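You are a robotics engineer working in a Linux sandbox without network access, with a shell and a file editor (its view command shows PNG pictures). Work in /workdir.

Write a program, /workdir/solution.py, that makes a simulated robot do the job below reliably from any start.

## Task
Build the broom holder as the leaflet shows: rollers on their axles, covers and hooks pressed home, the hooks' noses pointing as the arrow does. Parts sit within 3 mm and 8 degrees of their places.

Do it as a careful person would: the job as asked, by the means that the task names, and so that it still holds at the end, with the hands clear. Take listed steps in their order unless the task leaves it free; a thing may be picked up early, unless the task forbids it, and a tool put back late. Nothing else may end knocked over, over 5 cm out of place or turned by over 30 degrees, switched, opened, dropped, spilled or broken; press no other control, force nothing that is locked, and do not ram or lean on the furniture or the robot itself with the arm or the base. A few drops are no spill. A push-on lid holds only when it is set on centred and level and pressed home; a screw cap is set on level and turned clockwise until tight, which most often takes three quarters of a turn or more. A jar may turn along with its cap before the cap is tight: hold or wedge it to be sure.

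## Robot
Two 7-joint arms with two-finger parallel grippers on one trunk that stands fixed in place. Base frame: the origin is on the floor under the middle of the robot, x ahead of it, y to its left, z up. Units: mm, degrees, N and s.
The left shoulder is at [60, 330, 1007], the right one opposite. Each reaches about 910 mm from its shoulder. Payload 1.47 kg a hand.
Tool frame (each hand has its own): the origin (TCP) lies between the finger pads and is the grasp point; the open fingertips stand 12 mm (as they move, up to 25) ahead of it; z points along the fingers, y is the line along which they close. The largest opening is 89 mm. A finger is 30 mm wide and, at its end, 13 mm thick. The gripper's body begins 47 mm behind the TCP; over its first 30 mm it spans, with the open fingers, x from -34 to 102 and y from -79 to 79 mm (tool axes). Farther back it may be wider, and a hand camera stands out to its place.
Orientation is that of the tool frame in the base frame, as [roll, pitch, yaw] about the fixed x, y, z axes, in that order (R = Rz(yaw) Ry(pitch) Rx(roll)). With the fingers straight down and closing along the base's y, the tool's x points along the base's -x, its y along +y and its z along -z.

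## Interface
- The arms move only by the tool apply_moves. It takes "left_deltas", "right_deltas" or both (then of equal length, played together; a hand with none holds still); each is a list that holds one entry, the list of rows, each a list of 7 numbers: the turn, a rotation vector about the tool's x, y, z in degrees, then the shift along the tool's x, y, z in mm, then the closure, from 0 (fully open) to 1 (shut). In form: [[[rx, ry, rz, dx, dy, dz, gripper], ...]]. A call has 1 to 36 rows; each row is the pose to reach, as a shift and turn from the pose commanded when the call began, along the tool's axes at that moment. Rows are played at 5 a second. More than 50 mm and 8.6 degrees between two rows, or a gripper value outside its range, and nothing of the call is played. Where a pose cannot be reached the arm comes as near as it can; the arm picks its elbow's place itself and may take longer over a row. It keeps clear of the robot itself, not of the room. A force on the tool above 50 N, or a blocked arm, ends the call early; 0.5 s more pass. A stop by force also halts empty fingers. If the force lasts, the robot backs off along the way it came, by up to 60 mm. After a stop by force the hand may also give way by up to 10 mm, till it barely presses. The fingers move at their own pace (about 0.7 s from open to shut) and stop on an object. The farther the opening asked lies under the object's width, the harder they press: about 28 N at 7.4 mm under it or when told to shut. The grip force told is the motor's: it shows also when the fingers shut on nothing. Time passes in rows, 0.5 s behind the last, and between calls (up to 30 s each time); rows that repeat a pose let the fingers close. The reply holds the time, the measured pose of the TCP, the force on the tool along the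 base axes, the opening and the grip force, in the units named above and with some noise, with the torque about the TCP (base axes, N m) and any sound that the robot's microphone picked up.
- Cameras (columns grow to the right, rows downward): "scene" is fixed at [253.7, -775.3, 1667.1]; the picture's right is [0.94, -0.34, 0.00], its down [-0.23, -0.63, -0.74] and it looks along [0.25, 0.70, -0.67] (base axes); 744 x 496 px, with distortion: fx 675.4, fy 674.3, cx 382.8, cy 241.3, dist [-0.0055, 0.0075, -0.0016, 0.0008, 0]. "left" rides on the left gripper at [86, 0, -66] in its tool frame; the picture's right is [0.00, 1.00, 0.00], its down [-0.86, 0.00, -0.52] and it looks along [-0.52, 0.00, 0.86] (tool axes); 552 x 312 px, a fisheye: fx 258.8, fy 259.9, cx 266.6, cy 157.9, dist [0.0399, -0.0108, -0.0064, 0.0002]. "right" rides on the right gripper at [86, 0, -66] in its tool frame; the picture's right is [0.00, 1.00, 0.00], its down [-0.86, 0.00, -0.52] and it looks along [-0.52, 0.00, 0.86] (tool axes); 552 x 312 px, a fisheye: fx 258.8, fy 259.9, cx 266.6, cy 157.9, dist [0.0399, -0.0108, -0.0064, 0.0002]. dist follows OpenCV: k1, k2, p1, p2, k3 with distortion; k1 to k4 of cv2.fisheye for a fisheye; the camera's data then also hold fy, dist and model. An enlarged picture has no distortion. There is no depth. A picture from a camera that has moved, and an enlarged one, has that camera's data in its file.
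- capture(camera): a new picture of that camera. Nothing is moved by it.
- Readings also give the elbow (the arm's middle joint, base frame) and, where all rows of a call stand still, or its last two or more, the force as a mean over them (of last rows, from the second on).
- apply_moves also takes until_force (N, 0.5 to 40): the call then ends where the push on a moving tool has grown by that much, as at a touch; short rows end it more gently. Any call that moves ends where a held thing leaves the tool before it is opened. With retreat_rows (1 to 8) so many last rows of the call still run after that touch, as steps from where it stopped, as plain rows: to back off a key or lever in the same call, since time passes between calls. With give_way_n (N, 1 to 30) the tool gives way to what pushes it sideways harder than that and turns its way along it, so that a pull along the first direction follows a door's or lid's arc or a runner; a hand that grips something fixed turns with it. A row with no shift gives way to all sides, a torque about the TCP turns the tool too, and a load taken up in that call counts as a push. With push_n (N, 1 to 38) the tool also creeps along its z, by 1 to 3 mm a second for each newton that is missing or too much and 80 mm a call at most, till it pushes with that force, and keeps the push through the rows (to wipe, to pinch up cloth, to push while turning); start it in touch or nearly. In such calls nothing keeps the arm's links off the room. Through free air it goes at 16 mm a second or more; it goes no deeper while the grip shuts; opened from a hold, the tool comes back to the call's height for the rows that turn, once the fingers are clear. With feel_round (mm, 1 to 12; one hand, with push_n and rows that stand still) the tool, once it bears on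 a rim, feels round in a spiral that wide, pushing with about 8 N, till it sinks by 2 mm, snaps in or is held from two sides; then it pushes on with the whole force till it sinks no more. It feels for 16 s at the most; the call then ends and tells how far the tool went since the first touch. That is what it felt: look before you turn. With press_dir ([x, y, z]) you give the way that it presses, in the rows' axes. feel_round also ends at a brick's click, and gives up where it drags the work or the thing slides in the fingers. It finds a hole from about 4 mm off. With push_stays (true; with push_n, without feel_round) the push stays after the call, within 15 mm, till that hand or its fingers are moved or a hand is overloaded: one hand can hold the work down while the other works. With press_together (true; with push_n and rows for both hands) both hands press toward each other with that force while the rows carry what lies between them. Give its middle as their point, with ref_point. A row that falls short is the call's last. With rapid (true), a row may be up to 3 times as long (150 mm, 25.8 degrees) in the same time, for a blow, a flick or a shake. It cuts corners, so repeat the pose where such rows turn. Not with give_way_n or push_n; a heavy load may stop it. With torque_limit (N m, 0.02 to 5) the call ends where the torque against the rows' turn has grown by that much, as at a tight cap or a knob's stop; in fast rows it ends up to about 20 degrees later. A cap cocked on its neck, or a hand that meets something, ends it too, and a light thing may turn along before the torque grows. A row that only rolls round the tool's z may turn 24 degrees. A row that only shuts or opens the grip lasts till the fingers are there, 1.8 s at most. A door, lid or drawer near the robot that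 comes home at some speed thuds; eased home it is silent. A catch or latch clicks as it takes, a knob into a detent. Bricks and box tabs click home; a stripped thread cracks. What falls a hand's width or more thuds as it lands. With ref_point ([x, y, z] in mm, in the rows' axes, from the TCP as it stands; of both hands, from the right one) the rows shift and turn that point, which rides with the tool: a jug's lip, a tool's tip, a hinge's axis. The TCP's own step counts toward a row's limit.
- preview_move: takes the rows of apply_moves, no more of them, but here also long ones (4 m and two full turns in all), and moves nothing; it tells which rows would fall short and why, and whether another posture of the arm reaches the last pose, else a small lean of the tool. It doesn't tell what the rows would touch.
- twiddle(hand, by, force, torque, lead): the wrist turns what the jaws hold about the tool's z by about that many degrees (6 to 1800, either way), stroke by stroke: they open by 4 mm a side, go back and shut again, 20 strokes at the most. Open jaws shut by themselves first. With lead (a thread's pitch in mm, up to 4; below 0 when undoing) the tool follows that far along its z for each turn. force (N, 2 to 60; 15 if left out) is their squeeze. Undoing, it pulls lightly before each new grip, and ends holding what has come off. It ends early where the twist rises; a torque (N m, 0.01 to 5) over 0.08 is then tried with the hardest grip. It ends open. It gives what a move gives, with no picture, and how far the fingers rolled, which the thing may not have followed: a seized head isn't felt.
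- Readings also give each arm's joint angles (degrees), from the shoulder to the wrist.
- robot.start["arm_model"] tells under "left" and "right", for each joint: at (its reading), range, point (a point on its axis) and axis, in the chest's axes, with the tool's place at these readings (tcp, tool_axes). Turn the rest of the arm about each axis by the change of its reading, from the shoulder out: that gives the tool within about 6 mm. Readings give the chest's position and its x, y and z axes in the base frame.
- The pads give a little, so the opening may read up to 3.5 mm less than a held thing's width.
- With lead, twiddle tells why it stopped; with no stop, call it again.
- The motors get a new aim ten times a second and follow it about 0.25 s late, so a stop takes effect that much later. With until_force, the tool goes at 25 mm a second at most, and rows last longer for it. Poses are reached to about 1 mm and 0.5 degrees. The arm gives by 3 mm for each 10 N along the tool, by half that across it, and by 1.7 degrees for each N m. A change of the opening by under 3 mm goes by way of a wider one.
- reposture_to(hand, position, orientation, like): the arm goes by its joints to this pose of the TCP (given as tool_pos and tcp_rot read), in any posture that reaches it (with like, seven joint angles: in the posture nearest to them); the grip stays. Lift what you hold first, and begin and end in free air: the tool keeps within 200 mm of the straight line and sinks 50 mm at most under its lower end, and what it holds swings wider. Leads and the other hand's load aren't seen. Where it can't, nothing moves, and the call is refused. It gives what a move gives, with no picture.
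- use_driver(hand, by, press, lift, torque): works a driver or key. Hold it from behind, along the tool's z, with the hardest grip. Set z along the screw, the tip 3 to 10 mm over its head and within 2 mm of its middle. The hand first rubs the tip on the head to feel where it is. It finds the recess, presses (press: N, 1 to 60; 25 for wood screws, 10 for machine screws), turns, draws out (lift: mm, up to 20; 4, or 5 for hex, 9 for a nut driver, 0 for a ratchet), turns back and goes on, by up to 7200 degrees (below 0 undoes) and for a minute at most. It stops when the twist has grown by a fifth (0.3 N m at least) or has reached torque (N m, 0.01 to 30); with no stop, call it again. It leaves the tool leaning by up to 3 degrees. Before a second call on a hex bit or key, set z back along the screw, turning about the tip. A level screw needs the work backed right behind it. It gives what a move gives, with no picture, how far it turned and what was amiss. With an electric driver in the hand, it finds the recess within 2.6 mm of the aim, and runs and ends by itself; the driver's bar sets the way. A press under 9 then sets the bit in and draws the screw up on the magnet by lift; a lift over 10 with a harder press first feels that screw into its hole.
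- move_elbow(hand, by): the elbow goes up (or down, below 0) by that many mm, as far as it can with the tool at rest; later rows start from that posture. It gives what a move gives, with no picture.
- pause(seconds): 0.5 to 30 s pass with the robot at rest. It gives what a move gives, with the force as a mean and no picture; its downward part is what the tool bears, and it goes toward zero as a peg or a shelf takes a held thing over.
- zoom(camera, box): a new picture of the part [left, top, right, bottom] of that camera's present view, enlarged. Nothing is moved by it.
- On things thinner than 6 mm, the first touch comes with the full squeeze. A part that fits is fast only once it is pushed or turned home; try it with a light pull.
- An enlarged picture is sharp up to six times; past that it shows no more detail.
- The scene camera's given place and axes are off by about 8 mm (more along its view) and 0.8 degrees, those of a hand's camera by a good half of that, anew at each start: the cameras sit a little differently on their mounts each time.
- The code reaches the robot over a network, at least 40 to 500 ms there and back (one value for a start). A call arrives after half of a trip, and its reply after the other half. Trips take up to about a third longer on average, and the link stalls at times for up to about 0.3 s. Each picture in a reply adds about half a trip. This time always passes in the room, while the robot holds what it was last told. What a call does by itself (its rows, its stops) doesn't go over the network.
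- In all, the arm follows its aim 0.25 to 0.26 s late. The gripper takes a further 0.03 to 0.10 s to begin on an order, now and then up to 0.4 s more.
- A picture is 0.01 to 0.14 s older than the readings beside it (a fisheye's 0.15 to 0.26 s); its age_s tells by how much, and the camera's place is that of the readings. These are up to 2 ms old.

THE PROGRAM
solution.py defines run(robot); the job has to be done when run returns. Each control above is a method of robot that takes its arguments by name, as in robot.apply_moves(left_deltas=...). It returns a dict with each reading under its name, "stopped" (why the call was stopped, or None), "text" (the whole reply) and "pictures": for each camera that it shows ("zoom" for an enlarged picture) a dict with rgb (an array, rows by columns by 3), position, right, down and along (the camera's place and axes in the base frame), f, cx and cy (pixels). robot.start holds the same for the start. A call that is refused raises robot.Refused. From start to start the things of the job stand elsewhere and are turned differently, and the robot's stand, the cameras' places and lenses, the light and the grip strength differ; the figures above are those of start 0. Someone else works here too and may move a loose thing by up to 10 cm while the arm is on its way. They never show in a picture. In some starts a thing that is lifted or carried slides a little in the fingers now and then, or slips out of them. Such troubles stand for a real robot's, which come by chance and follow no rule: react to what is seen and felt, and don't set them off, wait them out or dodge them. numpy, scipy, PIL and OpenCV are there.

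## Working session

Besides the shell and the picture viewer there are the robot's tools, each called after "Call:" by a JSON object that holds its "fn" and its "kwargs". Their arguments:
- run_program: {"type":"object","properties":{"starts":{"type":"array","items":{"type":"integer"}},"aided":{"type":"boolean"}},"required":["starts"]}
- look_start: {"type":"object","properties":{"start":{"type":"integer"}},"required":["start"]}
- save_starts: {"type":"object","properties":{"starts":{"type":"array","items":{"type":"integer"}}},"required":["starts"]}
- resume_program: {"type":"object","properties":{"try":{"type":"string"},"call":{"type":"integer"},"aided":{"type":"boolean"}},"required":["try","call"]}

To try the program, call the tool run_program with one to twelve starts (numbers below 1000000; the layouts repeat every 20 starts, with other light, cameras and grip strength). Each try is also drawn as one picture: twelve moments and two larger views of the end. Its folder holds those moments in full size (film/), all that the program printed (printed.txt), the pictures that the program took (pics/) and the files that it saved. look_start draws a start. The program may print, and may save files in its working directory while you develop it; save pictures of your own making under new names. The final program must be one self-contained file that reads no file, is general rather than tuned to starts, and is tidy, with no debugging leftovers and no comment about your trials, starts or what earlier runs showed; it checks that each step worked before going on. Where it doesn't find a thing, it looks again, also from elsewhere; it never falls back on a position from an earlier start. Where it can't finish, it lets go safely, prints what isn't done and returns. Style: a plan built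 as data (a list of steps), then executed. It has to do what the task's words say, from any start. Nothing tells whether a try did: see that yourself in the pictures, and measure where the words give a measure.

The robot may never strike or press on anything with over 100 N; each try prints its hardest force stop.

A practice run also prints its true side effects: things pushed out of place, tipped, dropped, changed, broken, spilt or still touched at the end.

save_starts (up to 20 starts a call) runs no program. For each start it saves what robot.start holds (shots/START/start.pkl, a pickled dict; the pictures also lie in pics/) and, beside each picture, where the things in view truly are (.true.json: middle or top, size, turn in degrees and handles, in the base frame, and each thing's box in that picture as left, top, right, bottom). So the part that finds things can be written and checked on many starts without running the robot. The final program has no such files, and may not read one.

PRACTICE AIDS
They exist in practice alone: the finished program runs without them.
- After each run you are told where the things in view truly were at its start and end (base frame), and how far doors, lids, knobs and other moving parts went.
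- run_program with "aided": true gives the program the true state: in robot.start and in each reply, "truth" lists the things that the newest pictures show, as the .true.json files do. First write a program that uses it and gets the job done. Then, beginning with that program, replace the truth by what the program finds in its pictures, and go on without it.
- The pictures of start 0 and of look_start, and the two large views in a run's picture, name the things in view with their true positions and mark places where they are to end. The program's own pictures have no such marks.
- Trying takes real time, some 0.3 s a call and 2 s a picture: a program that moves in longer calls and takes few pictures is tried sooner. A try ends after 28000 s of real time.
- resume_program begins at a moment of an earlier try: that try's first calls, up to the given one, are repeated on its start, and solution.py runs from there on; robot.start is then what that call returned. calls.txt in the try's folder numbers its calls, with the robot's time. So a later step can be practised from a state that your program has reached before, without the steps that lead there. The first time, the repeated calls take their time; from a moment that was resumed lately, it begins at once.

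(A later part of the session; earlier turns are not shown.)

```bash
cd /workdir && cat src/20_rail.py src/25_parts.py
```

```text
# ---------------------------------------------------------------- pictures

CAMERA_MOUNT = shift(86, 0, -66) @ turn(Y, -31.1) @ turn(Z, 90)


class View:
    """An enlarged picture of a hand camera; hands are the poses and boxes of its own hand and the other."""

    def __init__(self, picture, arm, hands):
        self.rgb, self.f = picture["rgb"], picture["f"]
        self.centre = np.array([picture["cx"], picture["cy"]])
        self.arm, self.hands, self.tool, self.maps = arm, hands, hands[0][0], {}

    @property
    def pose(self):
        return self.tool @ self.arm.mount

    def project(self, points, camera=None):
        camera = self.pose if camera is None else camera
        p = (np.asarray(points) - camera[:3, 3]) @ camera[:3, :3]
        return p[..., :2] / np.maximum(p[..., 2:], 1) * self.f + self.centre

    def ray(self, pixels):
        p = (np.asarray(pixels, float) - self.centre) / self.f
        return unit(np.concatenate([p, np.ones_like(p[..., :1])], -1) @ self.pose[:3, :3].T)

    def on_level(self, pixels, height):
        ray, eye = self.ray(pixels), self.pose[:3, 3]
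        return eye + ray * (height - eye[2]) / np.minimum(ray[..., 2:], -0.05)

    def scale(self, point):
        """Pixels for each mm at that point."""
        camera = self.pose
        return self.f / max((point - camera[:3, 3]) @ camera[:3, 2], 1)

    def holds(self, pixels, border=2):
        size = np.array(self.rgb.shape[1::-1])
        return np.all((pixels > border) & (pixels < size - 1 - border), -1)

    def hides(self, points):
        """Whether a hand is in the way."""
        eye = self.pose[:3, 3]
        return np.any([boxes_hide(boxes, apply(inv(T), eye), apply(inv(T), points)) for T, boxes in self.hands], 0)

    def clear(self, pixels):
        """Whether these pixels are in the picture and look past the hands."""
        if "clear" not in self.maps:
            rays = self.ray(grid(*[np.arange(0, max(self.rgb.shape) + 8, 8.0)] * 2)[:, ::-1])
            free = ~self.hides(self.pose[:3, 3] + 400 * rays)
            self.maps["clear"] = cv2.erode(np.float32(free).reshape(int(len(free) ** 0.5), -1), np.ones((3, 3)))
        return self.holds(pixels) & (sample(self.maps["clear"], pixels / 8) > 0.5)

    def map(self, name):
        if name not in self.maps:
            r, g, b = cv2.split(cv2.GaussianBlur(self.rgb.astype(np.float32), (0, 0), 0.6))
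            self.maps[name] = MAPS[name](r, g, b)
            if name == "orange":    # bridges the glare on a roller's ribs
                kernel = cv2.getStructuringElement(cv2.MORPH_ELLIPSE, (2 * int(self.f / 120) + 1,) * 2)
                self.maps[name] = cv2.morphologyEx(self.maps[name], cv2.MORPH_CLOSE, kernel)
        return self.maps[name]


def slopes(r, g, b):
    grey = (r + g + b) / 24
    return cv2.merge([cv2.Sobel(grey, cv2.CV_32F, 1, 0), cv2.Sobel(grey, cv2.CV_32F, 0, 1)])


MAPS = {
    "slopes": slopes,
    "colours": lambda r, g, b: cv2.merge([r, g, b]),
    "wood": lambda r, g, b: np.clip((r - b) / (r + b + 10) / 0.12 - 0.4, 0, 1) * (r > 0.97 * g),
    "grey": lambda r, g, b: np.clip(2 - np.ptp([r, g, b], axis=0) / (g + 10) / 0.2, 0, 1),
    "green": lambda r, g, b: (2 * g - r - b) / (g + 8),
    "orange": lambda r, g, b: 2.6 * (r - g) / (r + 35),
}
LEVELS = {"green": 0.6, "orange": 0.8}


# ---------------------------------------------------------------- finding the rail

def ring_edges(radius, z):
    a = np.radians(np.arange(0, 360, 12))
    return np.c_[radius * np.cos(a), radius * np.sin(a), 0 * a + z, -np.sin(a), np.cos(a), 0 * a]


def polygon_edges(corners, z, count=8):
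    corners = np.c_[corners, np.full(len(corners), z)]
    return np.array([np.r_[a + u * (b - a), unit(b - a)] for a, b in zip(corners, np.roll(corners, -1, 0))
                     for u in np.linspace(0.15, 0.85, count)])


def square_edges(half, z):
    return polygon_edges(half * np.array([[1, 1], [-1, 1], [-1, -1], [1, -1]]), z)


# The rail's frame lies on the board under its middle, with x along the arrow.
# A mark is a point of the rail and the edges round it (places and directions).
Mark = namedtuple("Mark", "point edges")
TUBE_EDGES = np.vstack([ring_edges(5.7, 0), ring_edges(4.4, 0), ring_edges(3.2, -1.3)])
SQUARE_EDGES = np.vstack([square_edges(8.1, 0), square_edges(5.4, 0), square_edges(4.15, -1.3)])
MARKS = ([Mark(np.array([x, y, 32.0]), TUBE_EDGES) for y in (33, -99) for x in (22, -6)]
         + [Mark(np.array([-26.0, y, 19.8]), SQUARE_EDGES) for y in (124, 0, -124)]
         + [Mark(np.array([24.3, 0.2, 8.3]), polygon_edges([[8.3, 0], [-4.3, 9.2], [-4.3, -9.2]], 0, 20))])
Sighting = namedtuple("Sighting", "view point pixel score")
RAIL_SLACK, MOUNT_SLACK = (30, 30, 30, 0.1, 0.1, 10), (4, 4, 4, 0.4, 0.4, 0.4)


def rough_rail(views, height):
    """The pose of a grey strip of the rail's size amid wood, and how well it matches."""
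    xs, ys = np.arange(300, 1000, 2.0), np.arange(-600, 600, 2.0)
    points = grid(xs, ys, [height + 8])
    sums, count = np.zeros((2, len(points)), np.float32), np.full(len(points), 1e-3, np.float32)
    for view in views:
        pixels = view.project(points)
        seen = view.clear(pixels)
        sums += [sample(view.map(name), pixels) * seen for name in ("wood", "grey")]
        count += seen
    wood, grey = (sums / count).reshape(2, len(xs), len(ys))
    cells = grid(*[np.arange(-160, 161, 2.0)] * 2, [0])
    best = (-1, None)
    for yaw in range(-90, 90, 3):
        beyond = (np.abs(apply(turn(Z, -yaw), cells)[:, :2]) - [40, 140]).max(1).reshape(161, 161)
        inside, rim = (beyond < -2).astype(np.float32), ((beyond > 2) & (beyond < 16)).astype(np.float32)
        match = (cv2.filter2D(grey * (1 - wood), -1, inside / inside.sum(), borderType=cv2.BORDER_CONSTANT)
                 * cv2.filter2D(wood, -1, rim / rim.sum(), borderType=cv2.BORDER_CONSTANT))
        i, j = np.unravel_index(match.argmax(), match.shape)
        if match[i, j] > best[0]:
            best = (match[i, j], shift(xs[i], ys[j], height) @ turn(Z, yaw))
    return best[1], best[0]


def mark_scores(view, rail, mark, offsets):
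    """How well the picture's edges follow a mark's, for each offset in pixels."""
    points = apply(rail, mark.point + mark.edges[:, :3])
    pixels = view.project(points)
    along = unit(view.project(points + 0.1 * mark.edges[:, 3:] @ rail[:3, :3].T) - pixels).astype(np.float32)
    g = sample(view.map("slopes"), pixels + offsets[:, None])
    across = np.abs(g[..., 0] * along[:, 1] - g[..., 1] * along[:, 0])
    lengthwise = np.abs(g[..., 0] * along[:, 0] + g[..., 1] * along[:, 1])
    return (np.sqrt(across + 1) - np.sqrt(lengthwise + 1)).mean(1)


def sight_marks(view, rail, reach, marks=MARKS):
    """Finds the marks up to reach mm from where they are expected: first as one pattern, then each."""
    marks = [m for m in marks if view.holds(view.project(apply(rail, m.point + m.edges[:, :3]))).all()]
    if not marks:
        return []
    pixels = view.project(apply(rail, [m.point for m in marks]))
    scale = view.scale(apply(rail, np.mean([m.point for m in marks], 0)))
    span = int(reach * scale) + 2
    steps = np.arange(-span, span + 1.0)
    offsets = grid(steps, steps)
    maps = [cv2.dilate(np.minimum(mark_scores(view, rail, m, offsets), 1.5).reshape(len(steps), -1)
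                       .astype(np.float32), np.ones((3, 3))) for m in marks]
    arms = pixels - pixels.mean(0)
    best = (-np.inf, None)
    for grow, spin in grid(*[np.linspace(-1, 1, 2 * (span // 4) + 3) * reach / 250] * 2):
        spread = grow * arms + spin * arms[:, ::-1] * [-1, 1]
        total = sum(sample(m, (offsets + d + span)[:, ::-1]) for m, d in zip(maps, spread))
        if total.max() > best[0]:
            best = (total.max(), offsets[total.argmax()] + spread)
    found = []
    for mark, pixel, offset in zip(marks, pixels, best[1]):
        for width, count in ((max(3, scale), 13), (0.5, 11)):
            near = offset + grid(*[np.linspace(-width, width, count)] * 2)
            scores = mark_scores(view, rail, mark, near)
            offset = near[scores.argmax()]
        if scores.max() > 1.2:
            found.append(Sighting(view, mark.point, pixel + offset, scores.max()))
    return found


def fit_rail(sightings, rail, mount, rail_slack, mount_slack):
    """The rail's pose and the camera's mount that explain the sightings, and their misses in mm."""
    tools = np.array([s.view.tool for s in sightings])
    points = np.array([s.point for s in sightings])
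    seen = np.array([(s.pixel - s.view.centre) / s.view.f for s in sightings])

    def misses(x):
        cameras = tools @ mount @ nudge(x[6:])
        p = np.einsum("nji,nj->ni", cameras[:, :3, :3], apply(rail @ nudge(x), points) - cameras[:, :3, 3])
        return (p[:, :2] / p[:, 2:] - seen) * 250

    def residuals(x, soft):
        miss = misses(x) / 0.25
        weight = (1 + np.sum(miss ** 2, 1, keepdims=True) / soft ** 2) ** -0.4
        return np.r_[(miss * weight).ravel(), x / np.r_[rail_slack, mount_slack]]

    x = np.zeros(12)
    for soft in (20, 2):
        x = least_squares(residuals, x, args=(soft,), method="lm").x
    return rail @ nudge(x), mount @ nudge(x[6:]), np.linalg.norm(misses(x), axis=1)


# ---------------------------------------------------------------- finding parts

Fit = namedtuple("Fit", "shape pose support miss")


def soft_mask(view, colour, centre):
    """How surely each pixel shows a part of that colour, judged against the surroundings of centre."""
    tint, scale = view.map(colour), view.scale(centre)
    around = sample(tint, view.project(centre) + scale * grid(*[np.arange(-40, 41, 2.0)] * 2))
    peak = np.percentile(around, 97)
    level = np.clip((peak + max(np.median(around), 0.2)) / 2, *{"green": (0.5, 0.75), "orange": (0.6, 1.05)}[colour])
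    return np.clip((tint - level) / 0.3 + 0.5, 0, 1)


def contrast(shape, rotations, middles, views, masks, gap):
    """For each pose, how much more of the part's colour lies just inside its outline than outside."""
    total = np.zeros(middles.shape[:2])
    for view, mask in zip(views, masks):
        camera = view.pose
        entry = np.argmax((unit(middles[:, 0] - camera[:3, 3])[:, None] @ rotations)[:, 0] @ shape.DIRECTIONS.T, 1)
        ring = (shape.rings[entry] - shape.middle) @ rotations.transpose(0, 2, 1) + middles[:, :1]
        normals = shape.ring_normals[entry] @ rotations.transpose(0, 2, 1)
        pixels = view.project(middles)
        offsets = (pixels - pixels[:, :1])[:, :, None].astype(np.float32)
        inner, outer = (sample(mask, view.project(ring + side * gap * normals).astype(np.float32)[:, None] + offsets)
                        for side in (-1, 1))
        total += (inner - 0.8 * outer - 0.2).mean(2) * shape.ring_lengths[entry, None] ** 0.5
    return total / len(views)


def guesses(shape, views, masks, centre, ground, spread):
    """The few most promising poses of a part that rests near centre."""
    blurred = [cv2.GaussianBlur(m, (0, 0), 1.5 * v.scale(centre)) for v, m in zip(views, masks)]
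    rotations = shape.attitudes
    below = -((shape.vertices - shape.middle) @ rotations[:, 2].T).min(0)
    offsets = grid(*[np.arange(-spread, spread + 1, 5.0)] * 2, [0])
    middles = np.r_[centre[:2], ground] + offsets + below[:, None, None] * Z
    scores = contrast(shape, rotations, middles, views, blurred, 2.5)
    top = np.argsort(-scores.max(1))[:40]
    rotations, middles = rotations[top], middles[top, scores[top].argmax(1)]
    rng = np.random.default_rng(0)
    sharp = [cv2.GaussianBlur(m, (0, 0), 0.6 * v.scale(centre)) for v, m in zip(views, masks)]
    for k, size in enumerate(0.84 ** np.arange(14)):
        steps = rng.normal(size=(len(rotations), 30, 6)) * size * [2.5, 2.5, 4, 0.15, 0.15, 0.15]
        steps[:, 0] = 0
        trials = Rotation.from_rotvec(steps[..., 3:].reshape(-1, 3)).as_matrix() @ np.repeat(rotations, 30, 0)
        places = (middles[:, None] + steps[..., :3]).reshape(-1, 1, 3)
        scores = contrast(shape, trials, places, views, blurred if k < 6 else sharp, 2.5 if k < 6 else 1.2)
        scores = scores.reshape(-1, 30)
        rank = np.argsort(-scores.max(1))[:max(12, 40 - 4 * k)]
        best = (scores.argmax(1) + 30 * np.arange(len(scores)))[rank]
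        rotations, middles = trials[best], places[best, 0]
    poses = []
    for R, middle in zip(rotations, middles):
        T = pose(R, middle - R @ shape.middle)
        if all(apart(shape, T, other) > 5 for other in poses):
            poses.append(T)
    return poses[:3]


def apart(shape, A, B):
    """The farthest that a point of the part moves from pose A to pose B."""
    if shape.round:
        tilt = angle(A[:3, 2], B[:3, 2])
        return np.linalg.norm(apply(A, shape.middle) - apply(B, shape.middle)) + min(tilt, 180 - tilt) / 4
    return np.linalg.norm(apply(A, shape.vertices) - apply(B, shape.vertices), axis=1).max()


def find_edges(shape, T, view, bench, reach):
    """Outline points, their normals, the edge found along each normal, and its strength."""
    scale = view.scale(apply(T, shape.middle))
    points, normals = outline(shape.pieces, lambda p: view.project(apply(T, p)), 1.5 * scale)
    pixels = view.project(apply(T, points))
    keep = view.holds(pixels, 4) & ~view.hides(apply(T, points)) & ~bench.hides(view.pose[:3, 3], apply(T, points))
    points, normals, pixels = points[keep], normals[keep], pixels[keep]
    pitch = max(0.5, 0.12 * scale)
    side, half = max(3, int(1.2 * scale / pitch)), max(3, int(reach * scale / pitch))
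    at = np.arange(-half - side, half + side + 1) * pitch
    lines = pixels[:, None] + at[:, None] * normals[:, None]
    sums = np.cumsum(np.clip(sample(view.map(shape.colour), lines), 0.1, 1.3), 1)
    inner, outer = (sums[:, side:-side] - sums[:, :-2 * side]) / side, (sums[:, 2 * side:] - sums[:, side:-side]) / side
    colours = np.sqrt(sample(view.map("colours"), lines))
    sharp = np.linalg.norm(colours[:, side + 2:len(at) - side + 2] - colours[:, side - 2:-side - 2], axis=2)
    strength = np.clip(inner - outer, 0, 0.6) * np.clip((inner - 0.3) / 0.3, 0, 1) * np.sqrt(sharp)
    at = at[side:-side]
    ranked = strength * np.exp(-0.3 * (at / at[-1]) ** 2)
    weights = np.maximum(ranked - 0.8 * ranked.max(1, keepdims=True), 0) + 1e-9
    weights *= np.abs(np.arange(len(at)) - ranked.argmax(1)[:, None]) < 4
    offset = weights @ at / weights.sum(1)
    return points, normals, pixels + offset[:, None] * normals, np.minimum(strength.max(1) / 0.2, 1), offset / scale


def refine(shape, T, views, bench, slack=(30, 30, 30, 40, 40, 40), frame=None, reaches=(4, 3, 2, 1.2, 1.2)):
    """Fits the part's outline to the pictures' edges; slack is how far it may stray along frame's axes."""
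    frame = pose(place=apply(T, shape.middle)) if frame is None else frame
    local, x = inv(frame) @ T, np.zeros(6)
    for reach in reaches:
        found = [find_edges(shape, frame @ nudge(x) @ local, view, bench, reach) for view in views]
        cameras = [view.pose for view in views]
        scales = [view.scale(apply(T, shape.middle)) for view in views]
        strength = np.concatenate([f[3] for f in found])

        def misses(step):
            P = frame @ nudge(step) @ local
            return np.concatenate([np.sum((v.project(apply(P, f[0]), c) - f[2]) * f[1], 1) / s
                                   for v, c, s, f in zip(views, cameras, scales, found)])

        miss = misses(x)
        J = np.array([misses(x + 0.01 * d) - miss for d in np.eye(6)]).T / 0.01
        step, stiffness = np.zeros(6), np.diag(1 / np.square(slack))
        for _ in range(4):
            w = strength ** 2 / (1 + ((miss + J @ step) / (0.25 * reach)) ** 2) / 0.6 ** 2
            step = -np.linalg.solve(J.T * w @ J + stiffness, J.T @ (w * miss) + stiffness @ x)
        x = x + step
    miss = np.abs(misses(x))
    if len(miss) < 20:
        return Fit(shape, T, 0.0, 9.9)
    return Fit(shape, frame @ nudge(x) @ local, np.mean(strength * np.exp(-(miss / 0.8) ** 2)),
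               np.sum(strength * miss) / (strength.sum() + 1e-6))
```

```bash
cd /workdir && cat src/30_bench.py src/40_arm.py
```

```text
# ---------------------------------------------------------------- the bench

TABLE = -12.0
KIT = [  # x range, y range and top of each box, in the rail's frame
    (-155, 65, -370, 370, 0),                                                           # board
    (-53, 53, -88, 88, 6), (-25, 25, -153, 153, 6),                                     # frame round the rail
    (-39, 25, 195, 255, 14), (-39, 25, 280, 340, 14), (-30, -3, -345, -195, 14),        # wooden stands
    (-40, 40, -140, 140, 8),                                                            # rail
    *[(-34, -18, y - 8, y + 8, 20) for y in (124, 0, -124)],                            # sockets
    *[(x - 5, x + 5, y - 5, y + 5, 32) for x in (22, -6) for y in (33, -99)],           # tubes
    *[(5, 11, y - 3, y + 3, 30) for y in (53.5, -78.5)],                                # axles
    *[(-18, 34, y - 7, y + 6, 32) for y in (94, -38)],                                  # walls
    (86, 104, 268, 412, 6), (142, 390, 60, 420, 55), (72, 390, 432, 700, 130)]          # post and baskets
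SEARCHED = np.array([(-200, -500, TABLE + 2), (122, 500, 44)])


def carve(views, colour, rail, region, pitch, known):
    """The cells of a region (rail's frame) that show a colour in the pictures, apart from known parts."""
    cells = grid(*[np.arange(a, b, pitch) for a, b in zip(*region)])
    shown, bare = np.zeros((2, len(cells)), np.int8)
    for view in views:
        mask = np.float32(view.map(colour) > LEVELS[colour])
        explained = np.zeros_like(mask)
        for fit in known:
            grow = 2 * int(1.5 * view.scale(fit.pose[:3, 3]) + 1) + 1
            for piece in fit.shape.pieces:
                hull = cv2.convexHull(view.project(apply(fit.pose, piece)).astype(np.int32))
                cv2.polylines(cv2.fillConvexPoly(explained, hull, 1), [hull], True, 1, grow)
        alive = np.flatnonzero(bare < 2)
        pixels = view.project(apply(rail, cells[alive]))
        clear = view.clear(pixels)
        shown[alive] += clear & (sample(mask * (1 - explained), pixels) > 0.3)
        bare[alive] += clear & (sample(cv2.dilate(mask, np.ones((3, 3))), pixels) < 0.3)
    return cells[(shown >= 2) & (3 * bare <= shown - 1)]


class Bench:
    """What stands on the table, as maps of heights in the rail's frame with 1 mm cells."""
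    CORNER, SIZE = np.array([-350, -750]), (750, 1500)

    def __init__(self, rail):
        self.rail, self.mounted = rail, []
        self.loose = {colour: np.zeros((0, 3)) for colour in LEVELS}
        self.kit = np.full(self.SIZE, TABLE, np.float32)
        for *sides, top in KIT:
            x0, x1, y0, y1 = np.round(sides - np.repeat(self.CORNER, 2)).astype(int)
            self.kit[x0:x1 + 1, y0:y1 + 1] = np.maximum(self.kit[x0:x1 + 1, y0:y1 + 1], top)
        self.floor = cv2.erode(np.minimum(self.kit, 0), np.ones((9, 9)))
        x, y = np.indices(self.SIZE) + self.CORNER[:, None, None]
        self.leaflet = np.float32(np.where(y < 40, np.clip(2 * (x - 92), TABLE, 280), TABLE))
        self.update()

    def update(self):
        def stamped(image, things):
            image, points = image.copy(), np.vstack([np.zeros((0, 3)), *things])
            np.maximum.at(image, tuple(np.round(points[:, :2] - self.CORNER).astype(int).T), points[:, 2])
            return image

        def grown(image, radius):
            return cv2.dilate(image, cv2.getStructuringElement(cv2.MORPH_ELLIPSE, (2 * radius + 1,) * 2))

        built = stamped(self.kit, [apply(inv(self.rail) @ fit.pose, fit.shape.skin) for fit in self.mounted])
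        self.built = cv2.morphologyEx(built, cv2.MORPH_CLOSE, np.ones((3, 3)))
        heights = stamped(self.built, [points + Z for points in self.loose.values()])
        self.tight = grown(heights, 2)
        self.easy = np.maximum(grown(heights, 5), self.leaflet)
        self.wide = np.maximum(grown(heights, 11), self.leaflet)

    def height_over(self, heights, points):
        """How high points of the rail's frame are above a map."""
        cells = np.clip(points[..., :2] - self.CORNER + 0.5, 0, np.array(self.SIZE) - 1).astype(int)
        return points[..., 2] - heights[cells[..., 0], cells[..., 1]]

    def hides(self, eye, points):
        """Whether the kit or a mounted part stands between an eye and the points."""
        eye, points = apply(inv(self.rail), eye), apply(inv(self.rail), points)
        rays = points[..., None, :] + unit(eye - points)[..., None, :] * np.arange(1, 60, 2.0)[:, None]
        return np.any(self.height_over(self.built, rays) < -1.5, axis=-1)

    def room(self, heights, poses, points):
        """For each pose, how far above a map the lowest of the points that it carries is."""
        poses = inv(self.rail) @ poses
        return np.concatenate([self.height_over(heights, apply(poses[i:i + 200], points)).min(1)
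                               for i in range(0, len(poses), 200)] + [[]])

    def note_loose(self, views, region, pitch, known=()):
        """Renews what is known of the loose things in a region."""
        for colour, old in self.loose.items():
            cells = carve(views, colour, self.rail, region, pitch, self.mounted + list(known))
            cells = cells[self.height_over(self.kit, cells) > 1]
            outside = np.any((old[:, :2] < region[0, :2]) | (old[:, :2] > region[1, :2]), axis=1)
            self.loose[colour] = np.vstack([old[outside], cells])
        self.update()

    def spots(self, colour):
        """The middles (rail's frame) and areas of the loose things of a colour."""
        points = self.loose[colour]
        cells = tuple(np.round(points[:, :2] - self.CORNER).astype(int).T)
        plan = np.zeros(self.SIZE, np.uint8)
        plan[cells] = 1
        _, labels, stats, _ = cv2.connectedComponentsWithStats(cv2.dilate(plan, np.ones((5, 5))))
        return [(points[labels[cells] == i].mean(0), area) for i, area in enumerate(stats[:, 4]) if i and area > 150]

    def note_part(self, fit):
        """Counts a part among the loose things."""
        colour = fit.shape.colour
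        self.loose[colour] = np.vstack([self.loose[colour], apply(inv(self.rail) @ fit.pose, fit.shape.skin)])
        self.update()

    def free_places(self):
        """Places on the board in front of the rail with as little as may be near them."""
        poses = np.array([self.rail @ shift(-100, y) for y in range(-300, 301, 20)])
        free = [self.room(self.tight, poses, grid(np.arange(-40, 41, 4.0), np.arange(-r, r + 1, 4.0), [0])) > -1
                for r in (56, 44, 32)]
        chosen = []
        for i in np.argsort(np.abs(np.linspace(-0.3, 0.3, len(poses))) - np.sum(free, 0)):
            if (free[2][i] or not chosen) and all(abs(i - j) > 3 for j in chosen):
                chosen.append(i)
        return poses[chosen[:5]]


# ---------------------------------------------------------------- the arms

class Setback(Exception):
    """A move or a check did not come out as it should."""


Posture = namedtuple("Posture", "lean bearing twist stretch bend last_joint elbow links")
UPPER_ARM, FOREARM, WRIST_OFFSET, WRIST_TO_TCP, LINK_RADIUS = 297.7, 351.2, 76.0, 247.0, 52.0


class Arm:
    def __init__(self, robot, readings, name):
        self.robot, self.readings, self.name = robot, readings, name
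        chest = pose(np.transpose(readings["chest axes"]), readings["chest position"])
        self.shoulder = apply(chest, readings["arm_model"][name]["point"][0])
        self.side = 1 if name == "left" else -1
        self.parking = moved(leaning(0, 15), self.shoulder + [330, 120 * self.side, -20])
        self.mount, self.closure = CAMERA_MOUNT, 0.0
        self.other = None
        self.load = None    # the Fit of the held part, in the tool's frame

    def read(self, what):
        return self.readings[f"{self.name}_{what}"]

    @property
    def tool(self):
        return pose(Rotation.from_euler("xyz", self.read("tcp_rot"), degrees=True).as_matrix(), self.read("tool_pos"))

    @property
    def opening(self):
        return float(np.clip(self.read("grip_width"), 0, FULL_OPENING))

    @property
    def boxes(self):
        """The hand and what it holds."""
        boxes = hand_boxes(self.opening, self.opening)
        if self.load:
            held = apply(self.load.pose, self.load.shape.vertices)
            boxes = np.concatenate([boxes, [(held.min(0), held.max(0))]])
        return boxes

    @property
    def parked(self):
        return self.miss(self.parking) < 30

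    def posture(self, tools):
        """How the arm stands, with its elbow up, at each of a stack of tool poses."""
        z = tools[:, :3, 2]
        flange = tools[:, :3, 3] - WRIST_TO_TCP * z - self.shoulder
        outward = offset = unit(flange * [1, 1, 0])
        for _ in range(4):
            wrist = flange - WRIST_OFFSET * offset
            stretch, outward = np.linalg.norm(wrist, axis=1), unit(wrist * [1, 1, 0])
            rise = np.arcsin(wrist[:, 2] / stretch) + np.arccos(np.clip(
                (UPPER_ARM ** 2 + stretch ** 2 - FOREARM ** 2) / (2 * UPPER_ARM * stretch), -1, 1))
            elbow = UPPER_ARM * (np.cos(rise)[:, None] * outward + np.sin(rise)[:, None] * Z)
            slope = np.arctan2(dot(wrist - elbow, outward), (elbow - wrist)[:, 2]) - np.radians(12.8)
            forearm = np.sin(slope)[:, None] * outward - np.cos(slope)[:, None] * Z
            offset = unit(forearm - dot(forearm, z)[:, None] * z)
        lean, bearing = swing(-Z, z), np.arctan2(flange[:, 1], flange[:, 0])
        x = Rotation.from_rotvec(lean).apply(tools[:, :3, 0], inverse=True)
        twist = (np.arctan2(x[:, 1], x[:, 0]) - bearing + np.pi) % (2 * np.pi) - np.pi
        links = np.concatenate([np.linspace(elbow, wrist, 9, axis=1), flange[:, None]], axis=1)
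        return Posture(lean, np.degrees(bearing), np.degrees(twist), stretch,
                       np.degrees(slope - np.arctan2(dot(z, outward), -z[:, 2])), angle(offset, tools[:, :3, 0]),
                       elbow + self.shoulder, links + self.shoulder)

    def effort(self, tools, steepest=62):
        """How awkward the poses are for this arm; infinite out of reach and where the wrist would flip."""
        p = self.posture(tools)
        lean, twist = np.degrees(np.linalg.norm(p.lean, axis=1)), np.maximum(np.abs(p.twist), p.last_joint)
        cost = ((np.maximum(p.stretch - 560, 0) / 50) ** 2 + (np.maximum(330 - p.stretch, 0) / 70) ** 2
                + (twist / 125) ** 4 + (lean / 55) ** 2 + (np.maximum(32 - p.bend, 0) / 18) ** 2)
        return np.where((p.stretch < 622) & (p.stretch > 240) & (twist < 150) & (lean < steepest) & (p.bend > 10),
                        cost, np.inf)

    def gap(self, tools, boxes):
        """How far the arm, with its hand at each of these poses, stays from the other arm."""
        other = self.other
        mine, theirs = self.posture(tools).links, other.posture(other.tool[None]).links[0]
        return np.min([box_distance(other.boxes, apply(inv(other.tool) @ tools, box_skin(boxes, 25))).min(1),
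                       box_distance(other.boxes, apply(inv(other.tool), mine)).min(1) - LINK_RADIUS - 20,
                       box_distance(boxes, apply(inv(tools), theirs)).min(1) - LINK_RADIUS - 20,
                       np.linalg.norm(mine[:, :, None] - theirs, axis=3).min((1, 2)) - 2 * LINK_RADIUS - 20], axis=0)

    def way(self, start, target, pace):
        """Poses from start to target that turn the wrist the way round that it can go."""
        lean, bearing, twist = self.posture(np.array([start, target]))[:3]
        yaw = bearing + twist
        turning = np.hypot(np.degrees(np.linalg.norm(lean[1] - lean[0])), yaw[1] - yaw[0])
        count = int(max(np.linalg.norm((target - start)[:3, 3]) / pace, turning / pace * 5)) + 2
        u = np.linspace(0, 1, count)[:, None]
        rotations = Rotation.from_rotvec(lean[0] + u * (lean[1] - lean[0])).as_matrix()
        return np.array([pose(R @ leaning(a, 0)[:3, :3], p) for R, a, p in zip(
            rotations, np.linspace(*yaw, count), np.linspace(start[:3, 3], target[:3, 3], count))])

    def play(self, targets, opening=None, pace=45, hold=2, **options):
        """Goes straight through the poses; tells why it was stopped, if it was."""
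        if opening is not None:
            self.closure = float(np.clip(1 - opening / FULL_OPENING, 0, 1))
        here, steps = self.tool, []
        for target in targets:
            step = step_of(inv(here) @ target)
            count = int(max(np.linalg.norm(step[:3]) / pace, np.linalg.norm(step[3:]) / 8.2)) + 1
            steps += [here @ nudge(step * (k + 1) / count) for k in range(count)]
            here = target
        now, later = (steps + [here] * hold, []) if len(steps) + hold <= 36 else (steps[:30], steps[30:])
        rows = [[*np.roll(step_of(inv(self.tool) @ T), 3).tolist(), self.closure] for T in now]
        reply = self.robot.apply_moves(**{self.name + "_deltas": [rows]}, **options)
        self.readings.update(reply)
        if later and not reply["stopped"] and self.miss(now[-1]) < 15:
            return self.play(later, None, pace, hold, **options)
        return reply["stopped"]

    def miss(self, target):
        """How far the tool is from a pose, a degree counting as a mm."""
        return np.linalg.norm(step_of(inv(self.tool) @ target))

    def settle(self, target, within=1.3):
        for _ in range(4):
            if self.play([target], pace=10) or self.miss(target) < within:
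                break
        if self.miss(target) > 3:
            raise Setback(f"the {self.name} hand does not get to its place")

    def push(self, way, force):
        """Moves slowly along a vector until the force has grown that much; tells whether something snapped."""
        self.play([moved(self.tool, way)], pace=2, until_force=force)
        return "snap" in self.readings["text"]

    def feel_round(self, direction, force):
        """Feels for a hole with what the hand holds and pushes it in; tells whether something snapped."""
        self.play([self.tool], feel_round=4, push_n=force, press_dir=(direction @ self.tool[:3, :3]).tolist())
        return "snap" in self.readings["text"]

    def raise_elbow(self):
        if np.linalg.norm(self.posture(self.tool[None]).elbow - self.read("elbow")) > 100:
            self.readings.update(self.robot.move_elbow(hand=self.name, by=200))

    def unwind(self):
        """Brings joints that have wandered back to a plain posture; only for use in free air."""
        if np.abs(self.read("joint angles"))[[0, 2, 4]].max() > 75:
            with contextlib.suppress(self.robot.Refused):
                self.readings.update(self.robot.reposture_to(
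                    hand=self.name, position=self.read("tool_pos"), orientation=self.read("tcp_rot"),
                    like=[0, -30, 0, 140, 0, 55, 0]))

    def grip(self, opening):
        self.play([self.tool], opening, hold=4)

    def look(self, point=None, radius=0):
        """An enlarged picture round a point, or of the middle of all that the camera sees."""
        lens = self.readings["lenses"][self.name]
        height, width = lens["rgb"].shape[:2]
        middle, half = np.array([width, height]) / 2, height / 2
        if point is not None:
            p = apply(inv(self.tool @ self.mount), point)
            off_axis = np.radians(angle(p, Z))
            middle = [lens["cx"], lens["cy"]] + lens["f"] * off_axis * (1 + lens["dist"][0] * off_axis ** 2) * unit(p[:2])
            half = np.clip(lens["f"] * radius / np.linalg.norm(p), 46, height / 2)
            middle = np.clip(middle, half, [width - half, height - half])
        box = [int(round(v)) for v in (*(middle - half), *(middle + half))]
        picture = self.robot.zoom(camera=self.name, box=box)["pictures"]["zoom"]
        return View(picture, self, [(arm.tool, hand_boxes(arm.opening, arm.opening)) for arm in (self, self.other)])

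    def aimed(self, point, distance, yaw, lean, up=5, aside=0):
        """The tool's pose that shows a point so many degrees above and beside the picture's middle."""
        ray = unit(np.array([np.tan(np.radians(aside)), -np.tan(np.radians(up)), 1]))
        attitude = leaning(yaw, lean)
        return moved(attitude, point - apply(attitude @ CAMERA_MOUNT, distance * ray))

    def bearing(self, point):
        return np.degrees(np.arctan2(*(point - self.shoulder)[1::-1]))
```

```bash
cd /workdir && cat src/50_plan.py
```

```text
# ---------------------------------------------------------------- grasps

SPARE = 12.0    # by how much the fingers open beyond a part's width
Grasp = namedtuple("Grasp", "tool width cost spare", defaults=[SPARE])


def grasps(closing, approach, width, points, leans, inset=7.0, corner=8.0, signs=(1, -1)):
    """Tool poses in a part's frame that put the pads, inset from their leading corner, on a point.

    Each point is x, y, z and its cost. A leaning pad moves aside by up to corner, to keep its corner high."""
    found = []
    for sign, (*point, cost), lean in itertools.product(signs, points, leans):
        y = sign * closing
        aside = np.clip(lean / 4, -corner, corner)
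        tool = (pose(np.c_[np.cross(y, approach), y, approach], point) @ turn(Y, lean)
                @ shift(aside, 0, inset - fingertips(width)))
        found.append(Grasp(tool, width, cost))
    return found


def resting(shape, attitudes, yaws):
    """Poses of a part that stands on the origin."""
    poses = [turn(Z, yaw) @ attitude @ shift(*-shape.middle) for attitude in attitudes for yaw in yaws]
    return [moved(T, -Z * apply(T, shape.vertices)[:, 2].min()) for T in poses]


class Kind:
    """How a kind of part may be held, laid down and put in.

    Only the seating grasps hold it well enough to put it in; twins are the poses in which it looks the same.
    It meets the rail entry mm above its seat, may be let go at the lifts, and is pressed home at a point."""

    def __init__(self, shape, seating, others, twins, rests, entry, lifts, press):
        self.shape, self.grasps, self.seating = shape, seating + others, len(seating)
        self.twins, self.rests = np.array(twins), np.array(rests)
        self.entry, self.lifts, self.press = entry, lifts, press
        self.tools = np.array([g.tool for g in self.grasps])
        self.widths, self.costs = np.array([[g.width, g.cost] for g in self.grasps]).T

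    def pairs(self):
        """Which two grasps can be on the part at once."""
        boxes = [hand_boxes(w, w + SPARE) for w in self.widths]
        skins = np.array([apply(T, box_skin(b[:8], 12)[::3]) for T, b in zip(self.tools, boxes)], object)
        return np.array([[box_distance(b, apply(inv(T), np.asarray(s, float))).min() > 4 for s in skins]
                         for T, b in zip(self.tools, boxes)])


ROLLER_FLIP = shift(*ROLLER.middle) @ turn(X, 180) @ shift(*-ROLLER.middle)
ROLLERS = Kind(
    ROLLER,
    grasps(Y, -Z, 26, [(0, 0, 13, 0), (0, 0, 17, 0.6), (0, 0, 21.5, 2.5)], (0, 15, 30, 45, 55, -15, -30, -45), signs=[1])
    + grasps(Y, -Z, 26, [(0, 0, 17, 1), (0, 0, 20, 2)], (48, 55), 4, corner=0, signs=[1]),
    grasps(Y, -Z, 26, [(0, 0, 17, 1)], [60], 4, corner=0, signs=[1]),
    [turn(Z, spin) @ flip for spin in range(0, 360, 15) for flip in (np.eye(4), ROLLER_FLIP)],
    resting(ROLLER, [np.eye(4)], [0]) + resting(ROLLER, [turn(Y, 90)], (0, 45, 90, 135)),
    entry=22.5, lifts=(1, 5, 9, 12), press=None)
COVER_LEANS = (0, 12, 25, 38, -12, -25, -38)
COVERS = Kind(
    COVER,
    grasps(X, -Z, 46, [(0, 7, 4, 0), (0, 7, 7, 0.5), (0, 0, 5, 0.6), (0, 0, 9, 2), (0, 14, 8, 1.5)], COVER_LEANS, 5)
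    + grasps(Y, -Z, 41, [(0, 11.5, 6, 0.5), (0, 11.5, 9, 2)], COVER_LEANS, 5)
    + grasps(*apply(turn(X, 14), [Y, -Z]), 41,
             [(0, 11.5, 6, 1.5), (0, 11.5, 8, 2), (7, 11.5, 7.5, 2.8), (-7, 11.5, 7.5, 2.8)], COVER_LEANS, 6),
    grasps(X, Z, 46, [(0, 7, 2, 0.5)], (0, 20, 38, -20, -38), 5),
    [np.eye(4)], resting(COVER, [turn(X, -16.8)], range(0, 360, 30)),
    entry=9.0, lifts=(0, 3), press=(0, 3, 10))
HOOKS = Kind(
    HOOK,
    grasps(Y, -Z, 12, [(3, 0, 41, 0), (3, 0, 44, 1)], (0, 15, 28, 40, -15, -28, -40)),
    [g for side in (Y, -Y) for g in
     grasps(X, side, 14, [(0, 0, 10, 0), (0, 0, 2, 1), (0, -2 * side[1], 19, 1)], (0, 15, 30, -15, -30), 4)
     + grasps(X, side, 25, [(8.2, 0, 40, 3)], (0, 25, -25), 4)]
    + [g for side in (X, -X) for g in grasps(Y, side, 14, [(0, 0, 10, 0.5)], (0, 30, -30), 4)],
    [np.eye(4)], resting(HOOK, [turn(X, 92.3), turn(X, -92.3)], range(0, 360, 45)),
    entry=10.0, lifts=(0, 3), press=(2, 0, 46.5))


def way_in(tools):
    """The direction, nearest to straight down, along which the fingers slide past a part."""
    closing = tools[..., :3, 1]
    return unit(closing * closing[..., 2:] - Z)


@functools.cache
def hand_skin(width, spare):
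    """Points on the fingers' ends and on the rest of a hand that opens round a part."""
    boxes = hand_boxes(width, width + spare)
    return box_skin(boxes[:2], 4.5), np.vstack([box_skin(boxes[2:-1], 16), box_skin(boxes[-1:], 30)])


def risk(bench, tools, width, spare=SPARE):
    """How near the hand comes to things at these poses; infinite where it would touch."""
    fingers, body = hand_skin(width, spare)
    cost = np.full(len(tools), np.inf)
    i = np.flatnonzero(bench.room(bench.tight, tools, np.vstack([fingers[::9], body[::9]])) > 1)
    above = tools[i].copy()
    above[:, :3, 3] -= 12 * way_in(above)
    near = np.minimum(bench.room(bench.tight, tools[i], fingers), bench.room(bench.tight, above, fingers))
    far, easy = bench.room(bench.wide, tools[i], body), bench.room(bench.easy, tools[i], fingers)
    cost[i] = np.where((near > 1) & (far > 4),
                       np.maximum(2.5 - near, 0) / 2 + np.maximum(15 - far, 0) / 8 + 1.0 * (easy < 0), np.inf)
    return cost


# ---------------------------------------------------------------- routes

# A route takes a part from where it lies: an arm grips it at pick, may hand it to the other arm at meeting,
# and the last arm to hold it leaves it at end: its seat, a rest, or (None) any free place.
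Hold = namedtuple("Hold", "arm grasp")
Route = namedtuple("Route", "cost first pick meeting last end seated")


class Planner:
    """Chooses arms and grasps; it shuns tool poses that are like the failed ones."""

    def __init__(self, bench, arms, kind, failed):
        self.bench, self.arms, self.kind, self.failed = bench, arms, kind, failed

    def costs(self, tools, widths, spare=SPARE, steepest=62):
        """What it costs each arm to grip at each pose."""
        cost = np.array([arm.effort(tools, steepest) for arm in self.arms])
        for width in set(widths):
            i = np.flatnonzero((widths == width) & np.isfinite(cost).any(0))
            cost[:, i] += risk(self.bench, tools[i], width, spare)
        for tool in self.failed:
            cost += 3 * np.all(np.abs(tools - tool) < [0.3, 0.3, 0.3, 12], axis=(1, 2))
        return cost

    def table(self, places, twins=None, steepest=62):
        """The cost of holding the part at each place, by place, arm and grasp; and the twin to use."""
        kind = self.kind
        twins = kind.twins if twins is None else twins
        tools = np.asarray(places)[:, None, None] @ twins[:, None] @ kind.tools
        cost = self.costs(tools.reshape(-1, 4, 4), np.broadcast_to(kind.widths, tools.shape[:3]).ravel(), SPARE, steepest)
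        cost = cost.reshape(2, *tools.shape[:3]).transpose(1, 0, 3, 2)
        return cost.min(3), cost.argmin(3)

    def meetings(self):
        """Poses in the air, low over the board, at which one hand may take the part from the other."""
        shape = self.kind.shape
        middle = apply(self.bench.rail, [-70, 0, 85]) * [1, 0.5, 1]
        return np.array([pose(R, middle - R @ shape.middle) for R in Rotation.random(700, random_state=0).as_matrix()])

    def fetch(self, place):
        """The best of all grips that get the part out of a tight spot."""
        shape = self.kind.shape
        middle, skin = apply(place, shape.middle), apply(place, shape.skin[::len(shape.skin) // 600 + 1])
        frames = np.array([moved(leaning(yaw, lean) @ turn(X, roll), middle) for yaw, lean, roll in
                           itertools.product(range(0, 360, 12), range(-36, 49, 12), (-15, 0, 15))])
        found = []
        for frame in frames[np.isfinite([arm.effort(frames @ shift(z=-20)) for arm in self.arms]).any(0)]:
            points = apply(inv(frame), skin)
            for aside, depth in itertools.product(range(-20, 21, 5), np.arange(-8, 12, 2.5)):
                beyond = np.maximum(np.abs(points[:, 0] - aside) - 15, points[:, 2] - depth)
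                held, near = points[beyond < -2.5], points[beyond < 1.5]
                if len(held) < 25:
                    continue
                low, high = held[:, 1].min(), held[:, 1].max()
                pads = held[held[:, 1] < low + 0.7], held[held[:, 1] > high - 0.7]
                skew = np.linalg.norm((pads[0].mean(0) - pads[1].mean(0))[::2]) / (high - low)
                taper = np.ptp(near[:, 1]) - (high - low)
                if skew < 0.35 and taper < 1.5:
                    width = round(high - low + 1)
                    found.append((frame @ shift(aside, (low + high) / 2, depth - fingertips(width)), width,
                                  4 * skew + taper + abs(aside) / 15 + width / 40 + max(5 - depth + np.vstack(pads)[:, 2].mean(), 0) / 2))
        if not found:
            return None
        tools, widths, doubts = map(np.array, zip(*found))
        cost = self.costs(tools, widths + widths % 2, 6) + doubts
        a, i = np.unravel_index(cost.argmin(), cost.shape)
        hold = Hold(self.arms[a], Grasp(inv(place) @ tools[i], widths[i], 0, 7))
        return Route(cost.min() + 9, hold, place, None, hold, None, False)

    def best(self, place, seat):
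        routes = [self.route(place, seat)]
        if routes[0].cost > 11:
            routes.append(self.fetch(place))
        return min((route for route in routes if route and np.isfinite(route.cost)), key=lambda r: r.cost, default=None)

    def route(self, place, seat):
        """The best way to bring the part from its place to the seat, or to a rest from which it can go on."""
        kind, same = self.kind, np.eye(4)[None]
        picks, pick_twins = self.table([place])
        picks = picks[0] + kind.costs
        seats = np.array([seat @ shift(z=lift) for lift in kind.lifts])
        puts, put_twins = self.table(seats, steepest=57)
        puts = puts + np.array(kind.lifts)[:, None, None] / 8
        to_seat = puts.min(0) + kind.costs
        to_seat[:, kind.seating:] = np.inf
        ways = [to_seat]
        if np.isfinite(picks).any() and (picks + to_seat).min() > 4:
            meetings = self.meetings()
            outward = -(meetings[:, None] @ kind.tools)[:, None, :, 1, 2] * [[arm.side] for arm in self.arms]
            air = np.where(outward > 0.2, self.table(meetings, same, 70)[0], np.inf)
            takes = np.where(kind.pairs, (air + to_seat)[:, ::-1, None], np.inf)
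            handed = air + takes.min(3) + (2 if kind is HOOKS else 9)
            ways.append(handed.min(0))
            rests = (self.bench.free_places()[:, None] @ kind.rests).reshape(-1, 4, 4)
            if len(rests) and (picks + np.min(ways, 0)).min() > 7:
                lays, lay_twins = self.table(rests)
                onward = (lays + kind.costs + np.min(ways, 0)).min((1, 2))
                laid = lays + onward[:, None, None] + 3
                ways.append(laid.min(0))
        total = picks + np.array(ways)
        how, a, g = np.unravel_index(total.argmin(), total.shape)
        first, held = Hold(self.arms[a], kind.grasps[g]), place @ kind.twins[pick_twins[0, a, g]]
        if how == 2:
            r = laid[:, a, g].argmin()
            return Route(total.min(), first, held, None, first, rests[r] @ kind.twins[lay_twins[r, a, g]], False)
        meeting = None
        if how == 1:
            m = handed[:, a, g].argmin()
            meeting, a, g = meetings[m], 1 - a, takes[m, a, g].argmin()
        lift = puts[:, a, g].argmin()
        return Route(total.min(), first, held, meeting, Hold(self.arms[a], kind.grasps[g]),
                     seats[lift] @ kind.twins[put_twins[lift, a, g]], True)
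```

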